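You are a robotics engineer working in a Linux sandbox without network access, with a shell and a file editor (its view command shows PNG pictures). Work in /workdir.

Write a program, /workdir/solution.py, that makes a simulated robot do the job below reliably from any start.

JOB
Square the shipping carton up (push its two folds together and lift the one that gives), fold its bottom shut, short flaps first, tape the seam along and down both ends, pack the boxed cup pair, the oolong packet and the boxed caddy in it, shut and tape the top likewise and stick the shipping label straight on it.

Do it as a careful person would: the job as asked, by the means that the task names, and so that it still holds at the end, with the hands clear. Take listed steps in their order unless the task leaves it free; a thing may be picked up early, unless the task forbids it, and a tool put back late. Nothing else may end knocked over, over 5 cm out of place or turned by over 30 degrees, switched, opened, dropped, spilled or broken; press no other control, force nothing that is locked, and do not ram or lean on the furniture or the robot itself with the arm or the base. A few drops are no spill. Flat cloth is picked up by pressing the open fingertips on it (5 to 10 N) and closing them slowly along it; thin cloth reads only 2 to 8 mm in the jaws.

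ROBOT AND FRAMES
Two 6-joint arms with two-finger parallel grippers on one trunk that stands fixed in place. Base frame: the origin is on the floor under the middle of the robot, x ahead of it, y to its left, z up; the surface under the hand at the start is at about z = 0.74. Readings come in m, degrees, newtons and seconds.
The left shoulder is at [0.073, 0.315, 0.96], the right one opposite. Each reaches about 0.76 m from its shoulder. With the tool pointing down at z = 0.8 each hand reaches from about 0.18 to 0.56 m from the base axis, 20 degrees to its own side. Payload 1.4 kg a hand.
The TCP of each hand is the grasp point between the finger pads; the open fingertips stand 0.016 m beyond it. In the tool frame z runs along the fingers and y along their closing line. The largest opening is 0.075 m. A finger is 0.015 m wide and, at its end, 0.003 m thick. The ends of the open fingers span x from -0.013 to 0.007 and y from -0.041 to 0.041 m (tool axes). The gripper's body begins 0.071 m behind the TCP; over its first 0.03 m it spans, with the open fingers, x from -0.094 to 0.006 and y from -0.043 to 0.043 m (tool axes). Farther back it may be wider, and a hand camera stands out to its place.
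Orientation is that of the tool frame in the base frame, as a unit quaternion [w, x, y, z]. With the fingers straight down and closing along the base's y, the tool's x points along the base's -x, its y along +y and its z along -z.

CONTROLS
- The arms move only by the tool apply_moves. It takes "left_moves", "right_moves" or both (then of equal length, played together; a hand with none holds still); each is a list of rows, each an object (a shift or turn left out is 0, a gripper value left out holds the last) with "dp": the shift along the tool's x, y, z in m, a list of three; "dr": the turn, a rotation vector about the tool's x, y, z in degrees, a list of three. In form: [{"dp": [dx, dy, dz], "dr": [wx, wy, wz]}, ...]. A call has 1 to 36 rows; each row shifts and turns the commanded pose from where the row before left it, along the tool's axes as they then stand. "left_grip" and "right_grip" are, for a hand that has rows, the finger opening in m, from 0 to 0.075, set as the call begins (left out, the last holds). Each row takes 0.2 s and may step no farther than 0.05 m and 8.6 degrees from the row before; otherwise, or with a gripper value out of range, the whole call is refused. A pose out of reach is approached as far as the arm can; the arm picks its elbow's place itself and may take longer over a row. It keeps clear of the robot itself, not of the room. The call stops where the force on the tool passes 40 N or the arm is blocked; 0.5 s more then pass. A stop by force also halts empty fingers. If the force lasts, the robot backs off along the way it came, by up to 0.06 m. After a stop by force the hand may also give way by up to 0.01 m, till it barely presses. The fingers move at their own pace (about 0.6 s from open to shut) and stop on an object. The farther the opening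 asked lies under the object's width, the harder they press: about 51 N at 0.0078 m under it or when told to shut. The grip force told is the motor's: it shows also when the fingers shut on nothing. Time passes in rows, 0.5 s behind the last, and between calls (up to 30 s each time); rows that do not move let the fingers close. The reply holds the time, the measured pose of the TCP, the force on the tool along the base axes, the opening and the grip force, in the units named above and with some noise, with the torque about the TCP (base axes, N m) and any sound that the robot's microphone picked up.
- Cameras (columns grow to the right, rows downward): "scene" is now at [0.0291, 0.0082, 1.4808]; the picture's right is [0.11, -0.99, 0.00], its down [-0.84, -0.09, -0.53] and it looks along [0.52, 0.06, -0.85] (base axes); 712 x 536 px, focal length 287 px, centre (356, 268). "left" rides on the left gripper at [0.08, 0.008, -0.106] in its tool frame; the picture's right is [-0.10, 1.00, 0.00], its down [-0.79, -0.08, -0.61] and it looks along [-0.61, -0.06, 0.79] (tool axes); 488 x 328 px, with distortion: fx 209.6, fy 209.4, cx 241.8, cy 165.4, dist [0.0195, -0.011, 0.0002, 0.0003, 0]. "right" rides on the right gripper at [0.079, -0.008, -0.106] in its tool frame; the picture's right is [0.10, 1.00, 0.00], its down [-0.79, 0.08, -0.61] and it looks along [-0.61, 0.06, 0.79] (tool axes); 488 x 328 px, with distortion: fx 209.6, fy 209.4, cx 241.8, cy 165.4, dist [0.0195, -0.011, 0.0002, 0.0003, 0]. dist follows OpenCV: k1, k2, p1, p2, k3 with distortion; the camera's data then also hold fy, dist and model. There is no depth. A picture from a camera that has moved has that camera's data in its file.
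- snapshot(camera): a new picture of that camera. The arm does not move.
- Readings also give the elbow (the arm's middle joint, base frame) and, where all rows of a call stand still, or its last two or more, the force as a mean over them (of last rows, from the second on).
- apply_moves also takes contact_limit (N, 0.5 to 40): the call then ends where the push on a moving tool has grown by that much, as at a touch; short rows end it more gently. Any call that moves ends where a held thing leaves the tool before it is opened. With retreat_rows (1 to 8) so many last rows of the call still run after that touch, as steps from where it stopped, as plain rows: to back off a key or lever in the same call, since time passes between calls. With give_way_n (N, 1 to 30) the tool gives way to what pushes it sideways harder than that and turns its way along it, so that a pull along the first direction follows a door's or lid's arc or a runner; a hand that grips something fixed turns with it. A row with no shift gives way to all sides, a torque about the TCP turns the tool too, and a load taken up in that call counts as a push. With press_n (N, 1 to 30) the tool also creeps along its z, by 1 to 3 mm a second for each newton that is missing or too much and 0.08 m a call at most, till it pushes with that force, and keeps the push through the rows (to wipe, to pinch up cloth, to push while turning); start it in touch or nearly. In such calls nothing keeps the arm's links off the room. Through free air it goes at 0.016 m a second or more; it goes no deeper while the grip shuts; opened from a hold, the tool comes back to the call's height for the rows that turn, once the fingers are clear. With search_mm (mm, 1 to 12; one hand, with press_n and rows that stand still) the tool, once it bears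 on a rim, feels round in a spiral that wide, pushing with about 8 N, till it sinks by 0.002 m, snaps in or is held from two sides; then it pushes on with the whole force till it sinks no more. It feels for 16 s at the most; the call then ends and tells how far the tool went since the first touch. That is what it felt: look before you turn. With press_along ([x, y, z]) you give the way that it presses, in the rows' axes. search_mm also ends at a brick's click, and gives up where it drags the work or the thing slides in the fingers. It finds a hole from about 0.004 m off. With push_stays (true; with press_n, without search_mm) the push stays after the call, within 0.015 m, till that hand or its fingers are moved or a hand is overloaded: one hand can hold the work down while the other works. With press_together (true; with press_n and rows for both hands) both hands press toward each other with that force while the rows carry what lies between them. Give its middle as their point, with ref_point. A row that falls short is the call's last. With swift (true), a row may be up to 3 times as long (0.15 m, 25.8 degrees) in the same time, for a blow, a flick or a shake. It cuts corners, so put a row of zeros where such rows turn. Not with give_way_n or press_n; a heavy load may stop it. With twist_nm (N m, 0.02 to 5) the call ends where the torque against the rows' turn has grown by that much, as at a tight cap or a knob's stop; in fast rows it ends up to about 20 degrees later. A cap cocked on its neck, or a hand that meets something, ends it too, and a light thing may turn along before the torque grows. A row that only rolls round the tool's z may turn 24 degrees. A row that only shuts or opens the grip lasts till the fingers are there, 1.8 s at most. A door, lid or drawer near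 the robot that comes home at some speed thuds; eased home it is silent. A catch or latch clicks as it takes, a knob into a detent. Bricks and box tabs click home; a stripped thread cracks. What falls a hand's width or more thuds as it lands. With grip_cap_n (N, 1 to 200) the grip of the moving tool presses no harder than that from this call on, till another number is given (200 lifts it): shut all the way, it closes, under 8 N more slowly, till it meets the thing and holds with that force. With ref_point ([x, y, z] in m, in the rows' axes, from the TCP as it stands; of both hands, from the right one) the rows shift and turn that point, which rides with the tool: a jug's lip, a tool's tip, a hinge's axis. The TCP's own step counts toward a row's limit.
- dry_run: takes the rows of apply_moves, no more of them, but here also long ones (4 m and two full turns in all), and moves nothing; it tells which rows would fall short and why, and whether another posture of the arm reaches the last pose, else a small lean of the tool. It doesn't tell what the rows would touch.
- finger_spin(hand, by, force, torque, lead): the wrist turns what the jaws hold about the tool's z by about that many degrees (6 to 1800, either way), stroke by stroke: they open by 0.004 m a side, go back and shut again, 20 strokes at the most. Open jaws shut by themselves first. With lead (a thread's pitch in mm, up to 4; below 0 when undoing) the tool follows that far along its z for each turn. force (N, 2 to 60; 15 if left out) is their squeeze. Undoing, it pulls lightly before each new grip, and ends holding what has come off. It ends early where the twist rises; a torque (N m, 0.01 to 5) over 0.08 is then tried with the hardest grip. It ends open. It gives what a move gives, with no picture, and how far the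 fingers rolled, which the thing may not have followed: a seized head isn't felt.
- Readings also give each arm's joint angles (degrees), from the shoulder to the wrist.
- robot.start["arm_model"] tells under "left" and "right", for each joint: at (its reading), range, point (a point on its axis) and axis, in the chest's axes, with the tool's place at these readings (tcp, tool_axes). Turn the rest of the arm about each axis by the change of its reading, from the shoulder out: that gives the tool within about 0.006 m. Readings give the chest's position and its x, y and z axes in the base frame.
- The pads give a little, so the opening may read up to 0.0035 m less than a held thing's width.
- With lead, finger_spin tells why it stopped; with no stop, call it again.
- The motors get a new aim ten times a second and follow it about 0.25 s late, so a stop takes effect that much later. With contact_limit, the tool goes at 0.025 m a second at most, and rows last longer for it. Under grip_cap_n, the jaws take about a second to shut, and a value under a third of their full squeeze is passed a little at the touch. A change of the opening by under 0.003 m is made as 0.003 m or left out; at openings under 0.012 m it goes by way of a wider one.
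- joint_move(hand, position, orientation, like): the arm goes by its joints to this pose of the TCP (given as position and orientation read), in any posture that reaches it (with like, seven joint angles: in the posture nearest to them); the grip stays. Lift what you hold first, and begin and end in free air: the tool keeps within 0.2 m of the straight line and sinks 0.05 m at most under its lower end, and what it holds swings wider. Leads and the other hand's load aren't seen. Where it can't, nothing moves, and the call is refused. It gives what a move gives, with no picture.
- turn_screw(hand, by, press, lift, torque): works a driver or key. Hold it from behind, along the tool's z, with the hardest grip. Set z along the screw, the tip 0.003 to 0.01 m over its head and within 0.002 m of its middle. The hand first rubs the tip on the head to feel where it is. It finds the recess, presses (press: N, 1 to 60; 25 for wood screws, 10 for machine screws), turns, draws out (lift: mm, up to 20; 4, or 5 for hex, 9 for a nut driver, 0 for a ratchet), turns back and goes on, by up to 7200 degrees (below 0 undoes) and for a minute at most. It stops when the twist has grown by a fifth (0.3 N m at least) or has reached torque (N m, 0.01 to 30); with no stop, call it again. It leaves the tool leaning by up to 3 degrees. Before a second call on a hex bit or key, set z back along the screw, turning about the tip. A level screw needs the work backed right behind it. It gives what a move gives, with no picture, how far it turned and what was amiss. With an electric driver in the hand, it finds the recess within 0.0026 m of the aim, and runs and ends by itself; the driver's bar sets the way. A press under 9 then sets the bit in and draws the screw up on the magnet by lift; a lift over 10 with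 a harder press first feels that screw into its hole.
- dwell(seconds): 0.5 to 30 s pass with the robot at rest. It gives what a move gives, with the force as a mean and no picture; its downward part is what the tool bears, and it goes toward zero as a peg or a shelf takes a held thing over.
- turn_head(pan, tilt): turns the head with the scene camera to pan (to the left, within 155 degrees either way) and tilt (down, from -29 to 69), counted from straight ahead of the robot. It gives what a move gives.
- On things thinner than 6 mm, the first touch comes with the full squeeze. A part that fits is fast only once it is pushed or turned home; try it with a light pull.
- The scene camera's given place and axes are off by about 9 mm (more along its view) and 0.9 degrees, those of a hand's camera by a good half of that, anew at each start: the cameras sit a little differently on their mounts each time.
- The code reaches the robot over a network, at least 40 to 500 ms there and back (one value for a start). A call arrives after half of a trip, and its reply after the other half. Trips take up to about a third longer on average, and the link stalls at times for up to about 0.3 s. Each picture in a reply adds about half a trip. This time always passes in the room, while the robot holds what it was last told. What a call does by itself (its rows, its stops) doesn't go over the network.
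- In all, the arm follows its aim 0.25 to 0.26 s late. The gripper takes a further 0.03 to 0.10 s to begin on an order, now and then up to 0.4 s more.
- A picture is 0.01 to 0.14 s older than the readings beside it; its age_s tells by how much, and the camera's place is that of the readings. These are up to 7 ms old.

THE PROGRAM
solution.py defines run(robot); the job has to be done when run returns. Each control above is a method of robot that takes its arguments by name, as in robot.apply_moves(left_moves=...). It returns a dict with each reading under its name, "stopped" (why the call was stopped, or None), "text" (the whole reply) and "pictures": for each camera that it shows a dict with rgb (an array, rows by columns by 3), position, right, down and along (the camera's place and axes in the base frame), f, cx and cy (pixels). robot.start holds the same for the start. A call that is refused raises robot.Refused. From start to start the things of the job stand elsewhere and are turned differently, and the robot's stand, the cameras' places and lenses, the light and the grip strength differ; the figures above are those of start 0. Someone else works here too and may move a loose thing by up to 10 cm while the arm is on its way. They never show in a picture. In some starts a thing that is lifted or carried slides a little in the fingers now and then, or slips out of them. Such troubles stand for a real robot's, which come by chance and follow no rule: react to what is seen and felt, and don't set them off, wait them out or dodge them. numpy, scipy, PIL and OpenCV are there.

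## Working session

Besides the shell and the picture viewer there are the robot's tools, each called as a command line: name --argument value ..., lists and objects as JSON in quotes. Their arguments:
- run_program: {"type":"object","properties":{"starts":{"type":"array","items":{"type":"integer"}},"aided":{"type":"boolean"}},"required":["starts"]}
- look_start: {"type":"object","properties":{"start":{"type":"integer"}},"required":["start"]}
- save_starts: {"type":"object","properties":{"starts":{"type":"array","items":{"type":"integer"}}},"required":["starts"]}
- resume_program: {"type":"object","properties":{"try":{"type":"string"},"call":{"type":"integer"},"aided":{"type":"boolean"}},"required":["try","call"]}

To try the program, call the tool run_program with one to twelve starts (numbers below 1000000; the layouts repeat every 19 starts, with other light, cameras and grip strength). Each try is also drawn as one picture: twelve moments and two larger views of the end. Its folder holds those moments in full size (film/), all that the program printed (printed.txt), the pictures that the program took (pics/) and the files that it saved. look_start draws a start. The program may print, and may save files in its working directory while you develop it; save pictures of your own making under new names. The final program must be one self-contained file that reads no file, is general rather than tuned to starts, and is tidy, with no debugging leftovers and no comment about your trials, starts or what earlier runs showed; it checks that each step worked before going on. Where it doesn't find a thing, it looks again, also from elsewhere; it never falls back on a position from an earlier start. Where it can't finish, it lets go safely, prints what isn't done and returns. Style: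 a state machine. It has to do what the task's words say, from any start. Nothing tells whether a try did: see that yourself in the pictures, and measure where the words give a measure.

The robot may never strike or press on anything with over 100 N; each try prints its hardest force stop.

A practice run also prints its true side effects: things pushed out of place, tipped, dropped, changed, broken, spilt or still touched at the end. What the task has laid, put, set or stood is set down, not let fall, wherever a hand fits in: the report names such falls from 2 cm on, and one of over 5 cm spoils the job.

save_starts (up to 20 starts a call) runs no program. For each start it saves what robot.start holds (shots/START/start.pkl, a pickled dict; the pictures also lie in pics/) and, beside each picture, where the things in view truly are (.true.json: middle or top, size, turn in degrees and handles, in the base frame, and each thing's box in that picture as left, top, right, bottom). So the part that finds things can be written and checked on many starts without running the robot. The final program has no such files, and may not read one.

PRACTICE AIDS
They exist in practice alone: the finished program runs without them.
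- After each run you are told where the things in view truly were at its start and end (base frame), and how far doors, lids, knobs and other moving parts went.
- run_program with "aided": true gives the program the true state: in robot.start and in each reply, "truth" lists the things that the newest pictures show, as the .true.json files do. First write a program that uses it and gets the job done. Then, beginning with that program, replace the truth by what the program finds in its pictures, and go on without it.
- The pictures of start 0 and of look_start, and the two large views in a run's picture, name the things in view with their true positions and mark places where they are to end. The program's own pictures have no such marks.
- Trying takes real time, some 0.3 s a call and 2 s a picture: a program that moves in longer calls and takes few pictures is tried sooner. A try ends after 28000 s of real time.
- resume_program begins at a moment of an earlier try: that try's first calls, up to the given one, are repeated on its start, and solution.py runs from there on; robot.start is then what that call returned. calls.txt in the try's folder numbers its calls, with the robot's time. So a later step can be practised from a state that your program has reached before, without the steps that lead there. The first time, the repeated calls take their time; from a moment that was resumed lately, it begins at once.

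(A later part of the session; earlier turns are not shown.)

```bash
cd /workdir && cat src/p8*
```

```text
# ---------------------------------------------------------------- looking and handling

FOOTPRINT = vec(*itertools.product((-.075, .075), (-.1, .1), (0,), (0,)))
GUN_DOTS, UPWARD = Gun(frame(0, 0, 0)).dots(), vec(0, 0, 1)


class Worker:
    """Keeps track of the things of the job, and moves them about."""

    def __init__(self, robot):
        self.arms = Arms(robot)
        self.eyes = Eyes(robot, self.arms)
        self.bench = self.plan = self.gun_rest = None
        self.held = {}                         # by hand: a thing, and the tool's pose in its frame
        self.taken = {}                        # by hand: that pose before anything slid
        self.lost = set()                      # things that have to be searched for

    @property
    def carton(self):
        return self.bench.things['carton']

    @property
    def turns(self):
        """The quarter turns by which the carton has been rolled."""
        return round(heading(self.carton.pose[1][2, ::2]) / 90) % 4

    @property
    def site(self):
        return frame(*self.carton.pose[0][:2], self.carton.yaw)

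    def deck(self, site=None, turns=None):
        return raised(site or self.site, MIDDLE[turns or self.turns] + HINGE)

    def expect(self, pose, shape=None):
        self.bench.things['carton'] = self.carton.at(pose, shape)

    def carton_room(self, site):
        """The carton as an obstacle, were it slid to a site."""
        return Room(self.carton.at(on(site, on(inverse(self.site), self.carton.pose))).boxes())

    def travel(self, goals, grip=None):
        self.arms.travel(goals, self.bench.room(), grip)

    def park(self, *hands):
        self.arms.park(self.bench.room(), hands or HANDS)

    # ---- looking

    def views(self, *hands):
        return [self.eyes.look(name) for name in ('scene', *hands)]

    def watch(self, target, elevation=30, azimuth=120):
        """Views of a place from the head and from both sides."""
        poses = {}
        for h in HANDS:
            poses[h] = self.plan.viewpoint(h, target, self.carton.yaw + azimuth * SIDE[h], elevation, **poses)
        self.travel(poses)
        return self.views(*HANDS)

    def others(self, name):
        return self.bench.others(name) + [self.in_hand(h) for h in self.held if self.held[h][0].name != name]

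    def see(self, name, views, doubt=1):
        """Measure a thing where it is expected.  False if the views show that it is not there."""
        thing = self.bench.things[name]
        found = fit(thing, views, doubt * thing.on_table(10, 5), self.others(name), .018 * doubt)
        if found.seen >= 20 and found.match >= .45:
            self.bench.things[name] = found
        return found.seen < 20 or found.match >= .45

    def find(self, name):
        """Search for a thing, from the head and then from either hand."""
        thing = self.bench.things[name]
        for camera in ('scene', *HANDS):
            if camera in HANDS:
                self.travel({camera: self.plan.viewpoint(camera, thing.pose[0], 150 * SIDE[camera], 55, .35)})
            view = self.eyes.look(camera)
            found = None if name == 'carton' else self.bench.search(name, view)
            if found := found or find_near(thing.variants(), view, self.others(name)):
                self.bench.things[name] = found
                self.lost.discard(name)
            if camera in HANDS:
                self.park(camera)
            if found:
                return
        raise Setback(f'the {name} is nowhere to be seen')

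    def look_round(self):
        """With the arms drawn back, see where all loose things are."""
        self.park()
        views = self.views()
        for name in ('carton', 'tape gun', *GOODS):
            if self.bench.things[name] and (name in self.lost or not self.see(name, views)):
                self.find(name)

    def approach(self, name, poses_of, grip):
        """Bring hands near a thing, and make sure that it is still there."""
        self.travel(poses_of(), grip)
        before = self.bench.things[name].pose[0]
        if not self.see(name, self.views(*grip)) or np.linalg.norm(self.bench.things[name].pose[0] - before) > .018:
            self.lost.add(name)
            raise Mishap(f'the {name} is not where it was')
        self.arms.go(poses_of())
        self.arms.settle(*grip)

    # ---- things in one hand

    def in_hand(self, hand):
        thing, grip = self.held[hand]
        return thing.at(on(self.arms[hand].pose, inverse(grip)))

    def hold(self, hand, thing, grip):
        self.held[hand], self.arms[hand].load = (thing, grip), placed(inverse(grip), thing.dots())

    def let_go(self, hand, pose):
        thing, _ = self.held.pop(hand)
        self.bench.things[thing.name] = thing.at(pose)
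        self.arms[hand].load, self.arms[hand].weight, self.arms[hand].point = None, 0., TIP

    def lose(self, hand):
        """The thing is no longer in the hand; it will be looked for below."""
        now, height = self.in_hand(hand), self.held[hand][0].pose[0][2]
        self.lost.add(now.name)
        self.let_go(hand, frame(*now.pose[0][:2], now.yaw, height))

    def check_hold(self, hand, *cameras):
        """Make sure that a hand still holds its thing, and measure how."""
        (thing, grip), arm = self.held[hand], self.arms[hand]
        if arm.width < (.04 if thing.name in GOODS else .008):
            self.lose(hand)
            self.arms.move(hand, grip=arm.width + .02, rows=2)
            raise Mishap(f'the {thing.name} is not in the hand')
        views = self.views(hand, *cameras)
        carried = Thing(thing.name, thing.tint, arm.pose, thing.at(inverse(grip)).solids())
        found = fit_held(carried, views, () if thing.name in GOODS else self.others(thing.name))
        if found.seen >= 20 and found.match >= .45:
            self.hold(hand, thing, on(grip, on(inverse(found.pose), arm.pose)))

    def take(self, hand, name, grip):
        arms, things, soft = self.arms, self.bench.things, name in GOODS
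        self.approach(name, lambda: {hand: raised(on(things[name].pose, grip), .055)}, {hand: .075 if soft else .05})
        thing, pose = things[name], on(things[name].pose, grip)
        if not arms.move(hand, pose, step=.01):
            raise Setback(f'the hand was stopped over the {name}')
        arms.settle(hand)
        arms.move(hand, grip=0, rows=5, grip_cap_n=15 if soft else 200)
        self.taken[hand] = on(inverse(thing.pose), arms[hand].pose)
        self.hold(hand, thing, self.taken[hand])
        things[name], arms[hand].weight = None, 1 if soft else 4.5
        arms.move(hand, raised(pose, .03))
        self.check_hold(hand)

    def setting(self, hand, place):
        """The tool's pose that sets its thing down, and how far the thing hangs lower, which the table will undo."""
        pose = on(place, (self.held[hand][1][0], self.taken[hand][1]))
        return pose, max(0, placed(place, self.held[hand][0].dots())[:, 2].min() - placed(pose, self.arms[hand].load)[:, 2].min())

    def put(self, hand, place):
        """Set the held thing down at a place."""
        arms, thing = self.arms, self.held[hand][0]
        pose, droop = self.setting(hand, place)
        self.travel({hand: raised(pose, droop + .03)})
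        self.check_hold(hand)
        pose, droop = self.setting(hand, place)
        arms.move(hand, raised(pose, droop + .02))
        arms.settle(hand)
        arms.move(hand, pose, step=.005)
        self.let_go(hand, place)
        arms.move(hand, grip=min(.075, arms[hand].width + (.014 if thing.name in GOODS else .03)), rows=3)
        arms.move(hand, raised(pose, .06))
        if not self.see(thing.name, self.views(hand)):
            self.lost.add(thing.name)

    def carry(self, hand, name, grip, place):
        """Move a thing to a place, after sliding the carton off if it stands in the arm's way."""
        arm, start = self.arms[hand], self.bench.things[name].pose
        space = np.vstack([balls for F in (start, place) for lift in (0, .06)
                           for balls in arm.ball_groups(arm.ik(raised(on(F, grip), lift))[0], .075 if name in GOODS else .05)])
        if self.carton_room(self.site).gap(space) < .002:
            site, ease = self.plan.site(self.sliding(lambda F: [self.carton_room(F).gap(space) / .02]), self.site, [self.carton.yaw], ())
            if ease < 0:
                raise Setback(f'the carton stands too near to the {name}')
            self.slide(site)
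        self.take(hand, name, grip)
        self.put(hand, place)

    def move_gun(self, place):
        grip, ease = self.plan.plain_grip('right', 'tape gun', place)
        if ease < -1:
            raise Setback('there is no room to take the tape gun')
        self.carry('right', 'tape gun', grip, place)

    def stage_gun(self, needs, yaws):
        """Lay the gun where it can be taken for taping, and where it leaves room for some needs."""
        things, best = self.bench.things, (-9, None)
        gun = things['tape gun']
        for rest, ease in self.plan.gun_rests():
            things['tape gun'] = gun.at(rest)
            ease = min(ease + .3, self.plan.site(self.sliding(needs), self.site, yaws)[1]) + .15 * (rest is gun.pose)
            things['tape gun'] = gun
            if ease > best[0] + .05:
                best = ease, rest
            if ease >= .6:
                break
        if best[1] is None:
            raise Setback('there is no room to take the tape gun')
        if best[1] is not gun.pose:
            self.move_gun(best[1])
        self.gun_rest = best[1]

    def gun_moved(self):
        gun = self.bench.things['tape gun']
        return self.gun_rest is None or abs(placed(gun.pose, GUN_DOTS) - placed(self.gun_rest, GUN_DOTS)).max() > .03

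    def drag(self, name, keep_free):
        """With the shut fingertips on its top, draw a good to where it is easier to grip.  False if there is no way to."""
        arms, good = self.arms, self.bench.things[name]
        R, shift = self.plan.dragging(name, keep_free)
        if shift is None:
            return False
        self.approach(name, lambda: {'left': on_top(self.bench.things[name], R, .025)}, {'left': 0})
        start, way = on_top(self.bench.things[name], R, -.002), unit(shift)
        arms.move('left', start, step=.007)
        arms.move('left', rows=3, push=-5 * UPWARD)
        arms.move('left', rows=2, push=4 * way - 5 * UPWARD)
        arms.move('left', shifted(start, shift + .006 * way), step=.006)
        arms.move('left', raised(arms['left'].aim, .04), push=np.zeros(3))
        self.bench.things[name] = good.at(shifted(good.pose, shift))
        self.look_round()
        return True

    def move_aside(self, name, keep_free):
        for drags in range(4):
            grip, ease = self.plan.plain_grip('left', name)
            if ease >= .35 or drags == 3 or not self.drag(name, keep_free):
                break
        if ease < 0:
            raise Setback(f'there is no room to take the {name}')
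        self.carry('left', name, grip, self.plan.parking(name, grip, keep_free))

    def clear(self, needs):
        """Move the goods out of the space that a plan takes."""
        _, space = self.plan.judge(needs, self.bench.room('carton', *GOODS))
        for name in sorted(self.plan.in_the_way(space), key=lambda name: -self.plan.plain_grip('left', name)[1]):
            self.move_aside(name, space)

    # ---- the carton in both hands

    def holds(self, site, out=0., lift=0.):
        """Where the fingertips take the carton to slide it."""
        if self.carton.flat:
            return {h: pressing(self.arms[h], raised(site, TABLE + .004), lift) for h in HANDS}
        if self.carton.limp and self.turns % 2 == 0:
            return {h: clamping(self.arms[h], raised(site, TABLE + .055), out, lift, 35) for h in HANDS}
        standing_open = self.carton.shape[1 if self.turns == 1 else 5] < 45
        return {h: clamping(self.arms[h], self.deck(site), out, lift, 35 if standing_open else 22) for h in HANDS}

    def close_in(self, poses_of):
        """Bring both hands' fingertips to the end walls; on an open tube they are staggered so that their push squares it."""
        stagger = .007 * self.carton.limp * self.carton.pose[1][:, 0]
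        for out in (.008, 0):
            self.arms.go({h: shifted(pose, -SIDE[h] * stagger / 2) for h, pose in poses_of(out).items()}, step=.006)
            if out and self.carton.limp:
                self.arms.settle(*HANDS)

    def sliding(self, needs):
        """Some needs, with those of sliding the carton to where they are met."""
        here, dots = self.site, placed(on(inverse(self.site), self.carton.pose), self.carton.dots())

        def with_slide(site):
            yield self.plan.footing(placed(site, FOOTPRINT))
            yield from needs(site)
            for F in blend(here, site, 2)[::-1]:
                yield placed(F, dots)
                yield self.holds(F)
            yield self.holds(site, .02, .02)
            for turn in (-3, 3):
                yield from needs(on(site, frame(0, 0, turn)))
        return with_slide

    def slide(self, site):
        arms, flat = self.arms, self.carton.flat

        def pushes(F, force):
            return {h: -force * UPWARD if flat else F[1] @ (0, -SIDE[h] * force, 0) for h in HANDS}

        self.approach('carton', lambda: self.holds(self.site, .02, .02), dict.fromkeys(HANDS, 0))
        here, stance = self.site, on(inverse(self.site), self.carton.pose)
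        self.close_in(lambda out: self.holds(here, out))
        arms.stay(push=pushes(here, 5))
        way = blend(here, site, steps(here, site, .06, 15))
        for F in way:
            arms.go(self.holds(F), push=pushes(F, 5), hold=int(F is way[-1]))
        lag = {h: (arms[h].aim[0] - arms[h].pose[0]) * (1, 1, 0) for h in HANDS}
        arms.go({h: shifted(arms[h].aim, np.clip(lag[h], -.015, .015)) for h in HANDS}, rows=3)
        arms.go(self.holds(site), rows=2, push=pushes(site, 0))
        arms.go(self.holds(site, .02, .02), self.holds(site, .03, .05))
        self.expect(on(site, stance))

    def prepare(self, needs, yaws):
        """Bring the carton to a place where some needs are met, with one of some headings, and clear that place."""
        for enough in (.8, .4, .2, .1, -9):
            self.look_round()
            if enough == .8 and self.gun_moved():
                self.stage_gun(needs, yaws)
            ease = self.plan.judge(needs(self.site), self.bench.room('carton', *GOODS))[0]
            if min(abs(self.carton.yaw - yaw) for yaw in yaws) > 9 or self.plan.footing(placed(self.site, FOOTPRINT)) < -1:
                ease = -9
            if ease >= enough:
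                break
            site, best = self.plan.site(self.sliding(needs), self.site, yaws)
            if best < ease + .2:
                break
            self.clear(itertools.chain(self.sliding(needs)(site), [self.holds(self.site, .02, .02)]))
            self.slide(site)
        if ease < -.2:
            raise Setback('there is no room for this work')
        self.clear(needs(self.site))

    def spindle(self, site, height, spin, out=0.):
        return {h: spinning(h, raised(site, height), spin, out) for h in HANDS}

    def span(self):
        """The distance between the two hands' fingertips."""
        return np.linalg.norm(np.subtract(*[arm.pose[0] + arm.pose[1] @ TIP for arm in self.arms.arm.values()]))

    def gripping(self, site, turns=None, way=1):
        """The needs of taking the carton up to roll it."""
        return [self.spindle(site, MIDDLE[turns or self.turns], SPIN[way < 0], out) for out in (0, .025)]

    def rolling(self, way):
        """For stages of a quarter turn: the hands' spin, a height that keeps the carton just off the table, and its corners."""
        corners = np.vstack(self.carton.parts())
        for share in np.linspace(0, 1, 7):
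            points = np.vstack([corners @ Ry(90 * (self.turns + way * np.clip(share + d, 0, 1)) - 90).T for d in (-.12, 0, .12)])
            yield np.interp(share, (0, 1), SPIN[::way]), TABLE + .014 - points[:, 2].min(), np.pad(points, ((0, 0), (0, 1)))

    def roll(self, then, yaws, way=1):
        """Give the carton a quarter turn about its length, and set it down where it suits the needs that come next."""
        self.prepare(lambda site: self.gripping(site, way=way), (0, 10, -10, 20, -20))
        arms, here, stages = self.arms, self.site, list(self.rolling(way))
        (first, last), low, high = SPIN[::way], MIDDLE[self.turns], MIDDLE[self.turns + way]
        force = 5 if self.carton.limp else 7

        def needs(F):
            yield self.plan.footing(placed(F, FOOTPRINT))
            yield from (self.spindle(F, height, spin) for spin, height, _ in stages[::3])
            yield from (self.spindle(F, high, last, out) for out in (0, .025))
            yield np.vstack([placed(raised(F, height), points) for _, height, points in stages[::2]])
            yield placed(raised(blend(here, F, 2)[0], stages[0][1]), stages[0][2])

        def pushes(F, force):
            return {h: F[1] @ (0, -SIDE[h] * force, 0) for h in HANDS}

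        site, ease = self.plan.site(lambda F: itertools.chain(needs(F), then(F)), here, yaws)
        if ease < .5:
            site, _ = self.plan.site(needs, here, (0, 10, -10))
        self.clear(needs(site))
        self.approach('carton', lambda: self.spindle(self.site, low, first, .022), dict.fromkeys(HANDS, 0))
        self.close_in(lambda out: self.spindle(self.site, low, first, out))
        arms.stay(push=pushes(self.site, force))
        width, poses = self.span(), [self.spindle(site, height, spin) for spin, height, _ in stages]
        for leg in ([self.spindle(self.site, stages[0][1], first), poses[0]], poses[1:3], poses[3:5], poses[5:]):
            arms.go(*leg, push=pushes(site, force))
            if self.span() < width - .014:
                break
        else:
            arms.go(self.spindle(site, high, last), step=.006)
        arms.stay(push=pushes(site, 0))
        arms.go({h: shifted(arms[h].aim, site[1] @ v) for h, v in mirrored(0, .03, 0).items()})
        goal = self.turns + way
        self.expect(carton_pose(site, goal))
        if not self.see('carton', self.watch(self.carton.pose[0]), 1.5):
            self.find_fallen(site)
        if self.turns != goal:
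            raise Mishap('the carton has not rolled as it should')

    def find_fallen(self, site):
        """Look for the carton on each side that it may have come to lie on.  An open tube shears toward flat as it falls."""
        self.park()
        limp, view = self.carton.limp, self.eyes.look()
        shape = np.r_[78 if limp else 90, self.carton.shape[1:]]
        guesses = [self.carton.at(carton_pose(site, turns), shape) for turns in range(3 if limp else 4)]
        self.bench.things['carton'] = find_near(guesses, view, self.others('carton')) or self.carton
        if limp and self.turns != 1 and self.carton.shape[0] > 90:
            self.expect(carton_pose(self.site, 2 - self.turns), np.r_[180 - self.carton.shape[0], np.zeros(8)])
```

```bash
cd /workdir && sed -n 1,330p src/p9*
```

```text
# ---------------------------------------------------------------- the job

# The roller's way for taping: place along the seam, height, lean of the gun, push along the seam and downward, step.
TAIL = -.044
TAPE_ON = ((-.1145, TAIL, 0, 0, 0, .006), (-.1145, TAIL, 0, 5, 0, .006), (-.1145, -.018, 0, 4.5, 0, .006),
           (-.1145, .003, 0, 2.5, 0, .005), (-.11, .016, 0, 1, 0, .005), (-.09, .022, 0, 0, 0, .005),
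           (-.088, .0175, 0, 0, 7, .006), (-.05, .0175, 2, 0, 8, .008), (-.015, .0175, 5, 0, 8, .008))
TAPE_OFF = ((.02, .0175, 18, 0, 7, .008), (.05, .0175, 30, 0, 7, .008), (.08, .0175, 42, 0, 7, .008),
            (.092, .0175, 45, 0, 6, .004), (.105, .0175, 48, 0, 3, .004), (.118, .014, 50, 0, 1, .005), (.124, .002, 52, 0, 0, .005),
            (.1145, 0, 54, -4, 0, .006), (.1145, -.012, 54, -4.5, 0, .005), (.1145, TAIL, 54, -4.5, 0, .006))


class Job(Worker):
    """The state machine.  Each state is a method that returns the next state, or raises Setback to be tried again."""

    TRIES = 4
    STEPS = {'survey': 'finding the things', 'square': 'squaring the carton', 'fold_bottom': 'folding the bottom',
             'tape_bottom': 'taping the bottom', 'pack': 'packing', 'fold_top': 'folding the top',
             'tape_top': 'taping the top', 'label': 'labelling', 'tidy': 'putting the tape gun back'}

    def __init__(self, robot):
        super().__init__(robot)
        self.state, self.setbacks = 'survey', collections.Counter()
        self.gun_home, self.jammed = None, False
        self.packed = {}

    def run(self):
        while self.state != 'done':
            try:
                self.put_back()
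                self.state = getattr(self, self.state)()
            except Exception as trouble:
                print(f'{self.STEPS[self.state]}: {trouble}')
                self.setbacks[self.state] += getattr(trouble, 'weight', 1)
                self.back_off(trouble)
                if self.setbacks[self.state] >= self.TRIES:
                    return self.give_up()
        print('the carton is packed, taped and labelled')

    def attempt(self, step, *arguments, **options):
        with contextlib.suppress(Setback, self.arms.robot.Refused):
            step(*arguments, **options)

    def back_off(self, trouble):
        """Stop pushing and draw the hands back a little."""
        for h, arm in self.arms.arm.items():
            if h in self.held and arm.load is None:
                self.lose(h)
            place, R = arm.aim
            self.attempt(self.arms.move, h, push=np.zeros(3), rows=2)
            self.attempt(self.arms.move, h, (place - .02 * R[:, 2] + .04 * UPWARD, R))
        if not isinstance(trouble, Mishap):
            self.lost.add('carton')

    def put_back(self):
        """Set down what the hands still hold, where it was taken."""
        for h, (thing, _) in list(self.held.items()):
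            self.attempt(self.park, OTHER[h])
            self.put(h, thing.pose)

    def give_up(self):
        self.attempt(self.put_back)
        for h, (thing, _) in list(self.held.items()):
            now = self.in_hand(h)
            pose, _ = self.setting(h, frame(*now.pose[0][:2], now.yaw, thing.pose[0][2]))
            self.attempt(self.arms.move, h, pose, contact_limit=12)
            self.let_go(h, now.pose)
            self.attempt(self.arms.move, h, grip=.075, rows=3)
        if self.bench:
            if self.state != 'tidy':
                self.attempt(self.tidy)
            self.attempt(self.park)
        print('not done:', ', '.join(list(self.STEPS.values())[list(self.STEPS).index(self.state):]))

    def survey(self):
        self.bench = Bench(self.eyes, *self.eyes.calibrate())
        self.plan = Planner(self.eyes, self.bench)
        self.gun_home = self.bench.things['tape gun'].pose
        return 'square'

    # ---- squaring

    def lower_wall(self, site):
        return on(site, frame(0, Carton.V * cos(self.carton.shape[0]), 0, TABLE))

    def squaring(self, site):
        wall = self.lower_wall(site)
        yield {'left': stop_pose(wall, .02, .008), 'right': nudging(wall, 2, .012)}
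        yield {'left': stop_pose(wall), 'right': fork(wall, 90)}
        yield {'left': stop_pose(wall, .012, .029)}
        yield {'right': fork(wall, 140)}
        yield from (self.spindle(wall, MIDDLE[0] - TABLE, SPIN[0], out) for out in (0, .025))
        yield placed(wall, vec(*itertools.product((-.12, 0, .12), (.1, .2), (.08,), (0,))))

    def square(self):
        self.look_round()
        if self.carton.shape[0] < 86:
            if self.carton.flat:
                self.prepare(self.squaring, (0, 8, -8, 16))
                self.raise_walls(self.pop_open(), 60)
            else:
                self.raise_walls(self.take_fold(), self.carton.shape[0])
            if not self.see('carton', self.watch(self.carton.pose[0]), 2):
                self.find('carton')
        if not 86 - 2 * self.setbacks['square'] <= self.carton.shape[0] < 102:
            raise Setback('the carton is not square')
        return 'fold_bottom'

    def squeeze(self, wall, angle, right, force, **how):
        """Bring the right hand to a pose, while both hands push the folds toward each other."""
        push = force * wall[1] @ unit((0, Carton.U + Carton.V * cos(angle), -Carton.V * sin(angle)))
        self.arms.go({'left': stop_pose(wall), 'right': right}, rows=3,
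                     push={'left': (*-push[:2] * max(0, 1 - 3 / force), -8), 'right': push}, **how)

    def meet_folds(self, higher):
        """Set the left fingertips on the table at the flat carton, and push it against them with the right ones.

        The carton only gives if it is pushed at the height of its creases, and it rocks if the right fold is pushed down.
        Gives the frame of the lower long wall as each hand has felt it.
        """
        arms = self.arms

        def beside(lift):
            wall = self.lower_wall(self.site)
            return {'left': stop_pose(wall, lift, .004), 'right': nudging(wall, 2, .012, lift + higher)}

        def felt(hand, pose):
            return shifted(wall, arms[hand].pose[0] - pose[0])

        self.approach('carton', lambda: beside(.025), dict.fromkeys(HANDS, 0))
        wall = self.lower_wall(self.site)
        arms.go(beside(0), step=.006)
        arms.move('left', rows=3, push=-7 * UPWARD)
        gap, off = (arms['left'].pose[0] - stop_pose(wall)[0]) @ wall[1][:, 1], np.zeros(3)
        for attempt in range(4):
            if attempt:
                arms.move('right', shifted(nudging(wall, 2, .012, higher), -off))
            arms.move('right', shifted(nudging(wall, 2, .002, higher), -off), step=.0025)
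            error = arms['right'].pose[0] - nudging(wall, 2, .002, higher)[0]
            off += error
            if abs(error[2]) < .001:
                break
        pose = shifted(nudging(wall, 2, -gap - .001, higher), -off)
        arms.move('right', pose, step=.002)
        arms.go({'left': arms['left'].aim, 'right': pose}, rows=4, push={'left': wall[1] @ (0, -3, -7), 'right': wall[1] @ (0, 6, .5)})
        return {'left': felt('left', stop_pose(wall)), 'right': felt('right', nudging(wall, 2))}

    def pop_open(self):
        """Squeeze the flat carton's folds and lift the right one.  Gives the frame of the wall that stays on the table."""
        felt = self.meet_folds((.002, .0005, .0035)[round(self.setbacks['square']) % 3])
        if np.linalg.norm(felt['left'][0] - felt['right'][0]) > .016:
            raise Setback('the fingertips have missed the folds')

        def lift(*stages):
            for angle, force in stages:
                self.squeeze(felt['left'], angle, nudging(felt['right'], angle), force)

        lift((8, 10))
        flat = self.span()
        lift((8, 14), (9, 17), (14, 14), (22, 12), (32, 10))
        if not .006 < flat - self.span() < .026:
            lift((20, 6), (8, 4), (2, 2))
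            raise Setback('the carton has not opened')
        lift((45, 6), (60, 4))
        return felt['left']

    def take_fold(self):
        """Take a half open carton by its folds.  Gives the frame of the wall that lies on the table."""
        def beside(back):
            wall, angle = self.lower_wall(self.site), self.carton.shape[0]
            return {'left': stop_pose(wall, back / 2, .004), 'right': fork(wall, angle, back)}

        self.approach('carton', lambda: beside(.04), {'left': 0, 'right': .035})
        self.arms.go(beside(0), step=.007)
        return self.lower_wall(self.site)

    def raise_walls(self, wall, start):
        """With the upper fold between the right fingers, bend the walls beyond square and ease them back."""
        arms = self.arms
        for angle, force in ((45, 6), (60, 4), (75, 3), (90, 3), (110, 2)):
            if angle > start:
                self.squeeze(wall, angle, fork(wall, angle), force, grip={'right': .035})
        arms.go({'left': stop_pose(wall, .012, .029), 'right': fork(wall, 118)}, push={'left': np.zeros(3), 'right': -5 * UPWARD})
        arms.move('left', on(wall, tips((0, .215, .137), Ry(-18) @ Rx(-25) @ DOWN)), step=.025)
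        arms.move('right', *[fork(wall, a) for a in np.linspace(118, 136, 5)], push=-3 * UPWARD)
        arms.wait(1.5 if start < 75 else .5)
        arms.move('right', *[fork(wall, a) for a in np.linspace(130, 88, 6)], push=np.zeros(3))
        arms.move('right', fork(wall, 88, .05))
        self.expect(carton_pose(frame(*wall[0][:2], heading(wall[1][:, 0])), 0), [88] + [0] * 8)

    # ---- folding

    def folding(self, site):
        turns = 3 if self.carton.taped else 1
        deck, (first, second) = self.deck(site, turns), HANDS if turns == 1 else HANDS[::-1]
        for poses in ({first: blade(first, -.022, .14, .058, 10, .075, 0), second: blade(second, -.018, .14, .058, 15, 0, 0)},
                      {first: blade(first, -.022, .1, 0, 15, .075), second: blade(second, .034, .1, 0)},
                      {first: blade(first, -.022, .1, 0, 66, .024)}, {first: near_flap(first, 5)},
                      {first: near_flap(first, 91), second: far_flap(second, -15, .13)}, {second: far_flap(second, 86)}):
            yield {h: on(deck, pose) for h, pose in poses.items()}
        yield placed(deck, FOOTPRINT + (0, 0, Carton.FLAP, .01))

    def fold_bottom(self):
        if self.turns == 0 and self.carton.shape[0] < 72:
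            return 'square'
        if self.turns != 1:
            self.roll(self.folding, (0, 8, -8), 1 - self.turns)
        if self.carton.limp and self.carton.shape[0] < 82:
            self.slide(self.site)
        self.fold_flaps(*HANDS)
        return 'tape_bottom'

    def fold_top(self):
        self.fold_flaps(*HANDS[::-1])
        return 'tape_top'

    def bend_flaps(self, left, right, far, near):
        end = self.turns // 2
        self.bench.things['carton'] = self.carton.folded(end, left, right, *((near, far) if end else (far, near)))

    def fold_flaps(self, first, second):
        """Fold both short flaps in, then the near long flap, then the far one."""
        arms = self.arms
        self.prepare(self.folding, (0, 8, -8))
        bends = self.carton.shape[1:].reshape(2, 4)[self.turns // 2]
        if bends.max() < 30 and (self.jammed or bends[2:].max() > 3.5):
            self.spread_flaps()

        def blades(y, z, roll=10, back=0.):
            return {first: on(self.deck(), blade(first, -.022, y, z, roll, .075, back)),
                    second: on(self.deck(), blade(second, -.018, y, z, 15, 0, back))}

        self.approach('carton', lambda: blades(.135, .058), {first: .075, second: 0})
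        deck = self.deck()
        inward = {h: deck[1] @ v for h, v in mirrored(0, -2, -1).items()}
        for way in (((.1, .058), (.08, .055)), ((.07, .051), (.055, .037))):
            arms.go(*[blades(*place) for place in way], step=.01, push=inward)
            if max(np.linalg.norm((arms[h].pose[0] - arms[h].aim[0])[:2]) for h in HANDS) > .022:
                arms.go(blades(.135, .06), push=dict.fromkeys(HANDS, np.zeros(3)))
                self.jammed = True
                raise Setback('the short flaps have jammed')
        arms.go(blades(.052, .012), blades(.1, 0, 15, .04), step=.01, push=dict.fromkeys(HANDS, -8 * UPWARD))

        # The second hand changes to the far side of its flap, to make room for the near long flap.
        for places, push in ((((-.018, .06, .035, 0), (.008, .075, .055, 0), (.034, .07, .052, 0)), 0),
                             (((.034, .055, .03, 0), (.034, .1, 0, .04)), -8)):
            arms.move(second, *[on(deck, blade(second, x, y, z, back=back)) for x, y, z, back in places], push=push * UPWARD)

        # The first hand rolls, so that its upper finger leans the near long flap over its short flap, and leaves.
        for roll, width in ((30, .067), (45, .05), (58, .034), (66, .024)):
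            arms.move(first, on(deck, blade(first, -.022, .1, 0, roll, width)), rows=3, grip=width)
        arms.wait(4)
        arms.go({first: on(deck, blade(first, -.027, .1, .003, 35, .07)), second: arms[second].aim}, rows=3, grip={first: .07},
                push={first: np.zeros(3), second: -12 * UPWARD})
        arms.move(first, *[on(deck, blade(first, -.027, y, z, 30, .07)) for y, z in ((.12, .02), (.165, .045))])
        self.bend_flaps(95, 95, 0, 27)

        arms.travel({first: on(deck, near_flap(first, 0))}, self.bench.room(), {first: 0})
        arms.settle(first)
        self.push_flap(first, -1, lambda bend: on(deck, near_flap(first, bend)), 25, 76)
        away = [shifted(arms[second].aim, deck[1] @ (x, SIDE[second] * y, z)) for x, y, z in ((.005, .01, .03), (.01, .07, .07))]
        arms.move(second, *away, push=np.zeros(3))
        arms.move(first, on(deck, near_flap(first, 91)), step=.01, push=-12 * UPWARD)
        self.bend_flaps(90, 90, 0, 90)

        self.see('carton', self.views(second))
        deck = self.deck()
        arms.move(second, *[on(deck, far_flap(second, -15, y)) for y in (.13, .06)], step=.02)
        arms.settle(second)
        self.push_flap(second, 1, lambda bend: on(deck, far_flap(second, bend)), 0, 86)
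        arms.wait(8)
        arms.go(*[{first: on(deck, near_flap(first, bend)), second: on(deck, far_flap(second, bend))} for bend in (70, 45, 30)],
                push=dict.fromkeys(HANDS, np.zeros(3)))
        arms.go({h: shifted(arms[h].aim, deck[1] @ v) for h, v in mirrored(0, .08, .03).items()}, step=.025)
        self.bend_flaps(88, 88, 52, 52)
        if not self.see('carton', self.watch(deck[0])):
            raise Setback('the flaps are not folded in')

    def spread_flaps(self):
        """Bend both long flaps outward, so that the short ones pass between them."""
        arms, self.jammed = self.arms, False

        def inside(bend, lift=0.):
            return {h: spreading(arms[h], self.deck(), bend, lift) for h in HANDS}

        self.approach('carton', lambda: inside(20, .05), dict.fromkeys(HANDS, 0))
        arms.go(inside(20), step=.008)
        for force in (2, 4, 6, 8):
            outward = {h: SIDE[h] * self.deck()[1][:, 0] for h in HANDS}
            arms.go(inside(-14), step=.006, rows=3, push={h: force * outward[h] for h in HANDS})
            if sum((arms[h].aim[0] - arms[h].pose[0]) @ outward[h] for h in HANDS) < .003:
                break
        arms.go(inside(15), push=dict.fromkeys(HANDS, np.zeros(3)))
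        arms.go(inside(15, .06))

    def push_flap(self, hand, side, pose_at, bend, end):
        """Push the near (-1) or far (1) long flap in, no harder than needed, while the other hand holds the carton."""
        arms, other, axes = self.arms, OTHER[hand], self.deck()[1]
        arms.move(hand, pose_at(bend), step=.008)
        anchor, force, aim, bends = arms[other].pose[0], 6, bend, np.arange(-10, 100, 2.)
        arc = vec(*[pose_at(b)[0] for b in bends])
        for _ in range(14):
            aim = max(aim, min(bend + 14, end + 6))
            push = force * vec(-side * cos(bend + 8), 0, -sin(bend + 8))
            arms.go({hand: pose_at(aim), other: arms[other].aim}, step=.006, rows=2,
                    push={hand: axes @ push, other: axes @ (-1.1 * push[0], 0, -14)})
            place = arms[hand].pose[0] - (arms[other].pose[0] - anchor) * (.5, .5, 0)
            bend = bends[np.linalg.norm(((place - arc) @ axes)[:, ::2], axis=1).argmin()]
            if bend >= end:
                return
            force = np.clip(force + np.clip((aim - bend - 3) / 4, -1.5, 2), 4, 15)

    # ---- taping

    def taping(self, site):
        deck, gun, arm = self.deck(site), self.bench.things['tape gun'], self.arms['right']

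        def with_gun():
            for left, places in ((holding_down(0), ((.1145, TAIL, 54), (.124, .002, 52), (.105, .0175, 48), (.15, -.04, 35))),
                                 (bridging(0), ((-.15, 0, 3), (-.132, TAIL, 0), (-.015, .0175, 5)))):
                for place in places:
                    F = on(deck, roller(*place))
                    yield from (Gun(F), {'left': on(deck, left), 'right': on(F, TAPING_GRIP)}, placed(F, GUN_DOTS))
            yield {'left': on(deck, bridging(.075))}
            yield {'right': on(on(deck, roller(.16, .05, 20)), TAPING_GRIP)}

        yield with_gun(), self.bench.room('carton', 'tape gun', *GOODS)
        carton = self.carton_room(site)
        for lift in (0, .055):
```

```bash
cd /workdir && sed -n 331,600p src/p9*
```

```text
            yield carton.gap(np.vstack(arm.ball_groups(arm.ik(raised(on(gun.pose, TAPING_GRIP), lift))[0], .05))) / .02

    def tape_bottom(self):
        self.tape_seam()
        return 'pack'

    def tape_top(self):
        self.tape_seam()
        return 'label'

    def tape_seam(self):
        """Tape up the right end, along the seam and down the left end, while the left hand holds the flaps shut."""
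        arms, drift = self.arms, np.zeros(3)
        self.gun_rest = None
        self.prepare(self.taping, (55, 60, 50, 65, 45))
        self.take('right', 'tape gun', TAPING_GRIP)

        def gun_at(*place):
            return on(on(self.deck(), shifted(roller(*place), -drift)), self.held['right'][1])

        def run(way):
            """Wherever the roller does not press, its aim is moved against the way that it has drifted."""
            for y, z, lean, along, down, step in way:
                free = vec(1, not along, not down)
                drift[:] *= free
                if not arms.move('right', gun_at(y, z, lean), step=step, rows=3, push=deck[1] @ (0, along, -down)):
                    raise Setback('the tape gun was stopped')
                off = on(inverse(deck), self.in_hand('right').pose)[0] - (0, y, z)
                drift[:] = np.clip(drift + .6 * free * off, -.012, .012)

        self.travel({'right': gun_at(-.15, 0, 3)})
        self.approach('carton', lambda: {'left': on(self.deck(), bridging(.075))}, {'left': .07})
        for z, width, force in ((.032, .07, 3), (.018, .05, 9), (.006, .035, 15)):
            arms.move('left', on(self.deck(), bridging(z)), step=.007, grip=width, push=-force * UPWARD)
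        self.bend_flaps(90, 90, 90, 90)
        self.see('carton', self.views('right'))
        self.check_hold('right', 'left')
        if apart(self.held['right'][1], self.taken['right'], .012, 6) > 1 + self.setbacks[self.state] / 2:
            raise Mishap('the tape gun has slid in the fingers')
        arms['right'].point, deck = inverse(self.held['right'][1])[0], self.deck()
        arms.move('right', gun_at(-.132, TAIL, 0))
        arms.settle('right')
        run(TAPE_ON)
        arms.move('left', shifted(arms['left'].aim, deck[1] @ (0, .02, .025)), push=np.zeros(3))
        arms.move('left', (arms['left'].aim[0] + deck[1] @ (.05, 0, 0), on(deck, holding_down(0))[1]), on(deck, holding_down(.03)),
                  step=.025, grip=0)
        arms.settle('left')
        arms.move('left', on(deck, holding_down(.006)), step=.008)
        for force in (7, 13):
            arms.move('left', rows=2, push=-force * UPWARD)
        run(TAPE_OFF)
        for lean in (45, 37, 30, 24):
            arms.heard.clear()
            arms.move('right', gun_at(*TAPE_OFF[-1][:2], lean), turn=3, push=deck[1] @ (0, -3, 0))
            if 'snap' in arms.heard:
                break
        arms.move('right', gun_at(.15, -.04, lean), step=.01, push=np.zeros(3))
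        arms.move('left', on(deck, holding_down(.05)), push=np.zeros(3))
        self.park('left')
        arms.move('right', gun_at(.16, .05, 20))
        self.put('right', self.held['right'][0].pose)
        self.check_tape()

    def check_tape(self):
        """Look for tape along the seam and on both ends, if need be from a second side."""
        views = []
        for elevation, azimuth in ((35, 100), (22, 70)):
            views += self.watch(self.deck()[0], elevation, azimuth)
            if not self.see('carton', views):
                raise Setback('the flaps are not shut')
            deck = self.deck()
            marks = {'the seam': tape_marks(views, raised(deck, LID), np.arange(-.09, .1, .01))}
            for h, s in SIDE.items():
                marks[f'the {h} end'] = tape_marks(views, on(deck, (vec(0, s * END, 0), Rx(-90 * s))), s * np.arange(.004, .03, .003))
            bare = [name for name, rows in marks.items() if rows.sum() < .8 * len(rows)]
            if not bare and min(map(len, marks.values())) > 3:
                break
        if bare:
            raise Setback('tape is missing on ' + ' and '.join(bare))
        self.carton.taped += 1

    # ---- packing

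    def slot(self, name, site):
        """The pose of the hand that sets a good down in the carton."""
        y, z, azimuth, tilt, aside = PACKING[name]
        return on(site, (vec(0, y + aside, TABLE + 2 * Carton.BOARD + z + GOODS[name][1][2] + .005), pointing(azimuth, tilt)))

    def over_slot(self, name, pose):
        """That pose lifted till the good is above the flaps, and tilted if the arm needs it."""
        lifted = raised(pose, 2 * Carton.WALL + Carton.FLAP + .01 - PACKING[name][1])
        return self.arms['left'].nearest(lambda tilt, _: on(lifted, (np.zeros(3), Ry(tilt))), (2, 0), need=4)

    def packing(self, site):
        carton = self.carton.at(carton_pose(site, 3))
        yield from ({'left': raised(self.slot(name, site), .12)} for name in GOODS)
        for name in GOODS:
            yield carton
            yield {'left': raised(self.slot(name, site), .005)}
        yield from ({'left': self.over_slot(name, self.slot(name, site))} for name in GOODS)
        name = list(GOODS)[len(self.packed)]
        yield max(.3, self.plan.packing_grip(name, self.bench.room('carton', *GOODS) + carton.boxes())[1])

    def pack(self):
        yaws = (-10, 0, -20, -30)
        while self.turns < 3:
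            self.roll(*((lambda site: self.gripping(site, 2), (0, 10, -10)) if self.turns < 2 else (self.packing, yaws)))
        for name in list(GOODS)[len(self.packed):]:
            if name in self.lost and self.fallen_in(name):
                continue
            for _ in range(3):
                self.prepare(self.packing, yaws)
                grip, ease = self.plan.packing_grip(name)
                if ease >= .3:
                    break
                self.move_aside(name, self.plan.judge(self.packing(self.site), self.bench.room('carton', *GOODS))[1])
            else:
                raise Setback(f'there is no room to take the {name}')
            self.pack_good(name, grip)
        return 'fold_top'

    def pack_good(self, name, grip):
        arms = self.arms
        self.take('left', name, grip)

        def place():
            return on(self.slot(name, self.site), inverse(grip))

        def tool(lift):
            return raised(on(place(), self.held['left'][1]), lift)

        top = self.over_slot(name, tool(0))
        self.travel({'left': top})
        self.check_hold('left')
        self.see('carton', self.views('left'))
        arms.move('left', tool(.035))
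        arms.settle('left')
        pose = tool(.005)
        arms.move('left', pose, step=.005)
        self.let_go('left', place())
        arms.move('left', grip=min(.075, arms['left'].width + .012), rows=3)
        arms.move('left', raised(pose, .1), top)
        if not self.inside(name, self.eyes.look('left')):
            self.lost.add(name)
            raise Mishap(f'the {name} is not in its place')

    def fallen_in(self, name):
        """Look for a lost good inside the carton.  True if it lies well enough there."""
        self.park()
        self.see('carton', self.views())
        self.travel({'left': self.over_slot(name, self.slot(name, self.site))}, {'left': .075})
        view, slot = self.eyes.look('left'), self.slot(name, self.site)
        floor = TABLE + 2 * Carton.BOARD
        for level in [floor] + [np.vstack(below.solids())[:, 2].max() for below in self.packed.values()]:
            good = find_good(name, view, [self.carton.near_side(view)], level)
            if good is None or (abs(on(inverse(self.site), good.pose)[0][:2]) > (Carton.V, Carton.U)).any():
                continue
            if all(Room(other.boxes()).gap(placed(good.pose, good.dots() * (.8, .8, .6, 0))) > 0 for other in self.packed.values()):
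                self.bench.things[name] = good
                self.lost.discard(name)
                misplaced = min(apart(on(good.pose, grip), slot, .014, 12) for grip in packing_grips(name, good))
                if misplaced < 1 or name == list(GOODS)[-1] and level == floor:
                    self.packed[name], self.bench.things[name] = good, None
                break
        return name in self.packed

    def inside(self, name, view):
        """Whether a view shows a good in its place in the carton; it then counts as packed."""
        good = self.bench.things[name]
        coloured, visible = overlap(good, view, [self.carton.near_side(view)])
        if coloured > .45 and visible > .1:
            self.packed[name], self.bench.things[name] = good, None
        return name in self.packed

    # ---- the label

    def labelling(self, site):
        deck = self.deck(site)
        yield {'right': on(deck, laying(35, z=.03))}
        yield {'right': on(deck, laying(4, -.06, .03)), 'left': on(deck, rubbing(.03, .04))}
        yield {'left': on(deck, rubbing(-.04, 0))}
        yield Room(Gun(self.gun_home).boxes()).gap(placed(site, FOOTPRINT + (0, 0, .78, 0))) / .03

    def label(self):
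        self.prepare(self.labelling, (5, -3, 13, 21))
        self.stick_label(self.peel_label())
        label = Thing('label', 'white', on(self.deck(), frame(LABEL_X, 0, 90, LID)), [LABEL])
        views = self.watch(self.deck()[0], 50)
        self.see('carton', views)
        label = fit(label, views, label.on_table(15, 8))
        if label.match < .5 or abs(wrap(label.yaw - self.carton.yaw, 90)) > 5:
            print('not done: the label is not seen to lie straight on the carton')
        return 'tidy'

    def peel_label(self):
        """Pinch the label's free end and draw it off the feeder."""
        arms, label = self.arms, label_on(self.bench.things['label feeder'])

        def pinch(x, z):
            return on(label.pose, tips((x - .052, 0, z), pinching(0, 25)))

        self.travel({'right': pinch(-.025, .008)}, {'right': .024})
        arms.settle('right')
        arms.move('right', pinch(.014, 0), step=.005)
        arms.settle('right')
        arms.move('right', grip=0, rows=5, grip_cap_n=15)
        for x, z, step in ((.004, .015, .004), (-.02, .04, .006), (-.08, .07, .01)):
            arms.move('right', pinch(x, z), step=step)
        if overlap(label.at(shifted(label.pose, .02 * label.pose[1][:, 0])), self.eyes.look())[0] > .45:
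            raise Setback('the label has stayed on the feeder')
        return placed(on(inverse(pinch(.014, 0)), label.pose), label.dots()) + (0, 0, 0, .02)

    def stick_label(self, load):
        """Lay the label down from its free end, hold it with the left hand while the right lets go, and press it on."""
        arms = self.arms
        arms['right'].load = load
        self.travel({'right': on(self.deck(), laying(35, z=.03))})
        self.see('carton', self.views('right'))
        deck, arms['right'].load = self.deck(), None
        arms.move('right', on(deck, laying(35, z=.03)))
        arms.settle('right')
        arms.move('right', *[on(deck, laying(angle)) for angle in (35, 28, 20, 12, 4)], step=.005)
        self.travel({'left': on(deck, rubbing(.03, .035))}, {'left': .03})
        arms.settle('left')
        arms.move('left', on(deck, rubbing(.03, .002)), step=.008)
        arms.move('left', on(deck, rubbing(.03, 0)), rows=3, push=-6 * UPWARD)
        arms.move('right', on(deck, laying(4, z=.005)), rows=3, grip=.014)
        arms.move('right', on(deck, laying(4, -.02, .004)), step=.004)
        arms.move('right', on(deck, laying(4, -.06, .03)))
        for y in (.01, -.015, -.04):
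            arms.move('left', raised(arms['left'].aim, .012), on(deck, rubbing(y, .012)), push=np.zeros(3))
            arms.move('left', on(deck, rubbing(y, 0)), rows=4, hold=2, push=-6 * UPWARD)
        arms.move('left', on(deck, rubbing(0, .06)), push=np.zeros(3))

    def tidy(self):
        self.look_round()
        if apart(self.bench.things['tape gun'].pose, self.gun_home, .015, 8) > 1:
            self.move_gun(self.gun_home)
        self.park()
        return 'done'


def run(robot):
    Job(robot).run()
```

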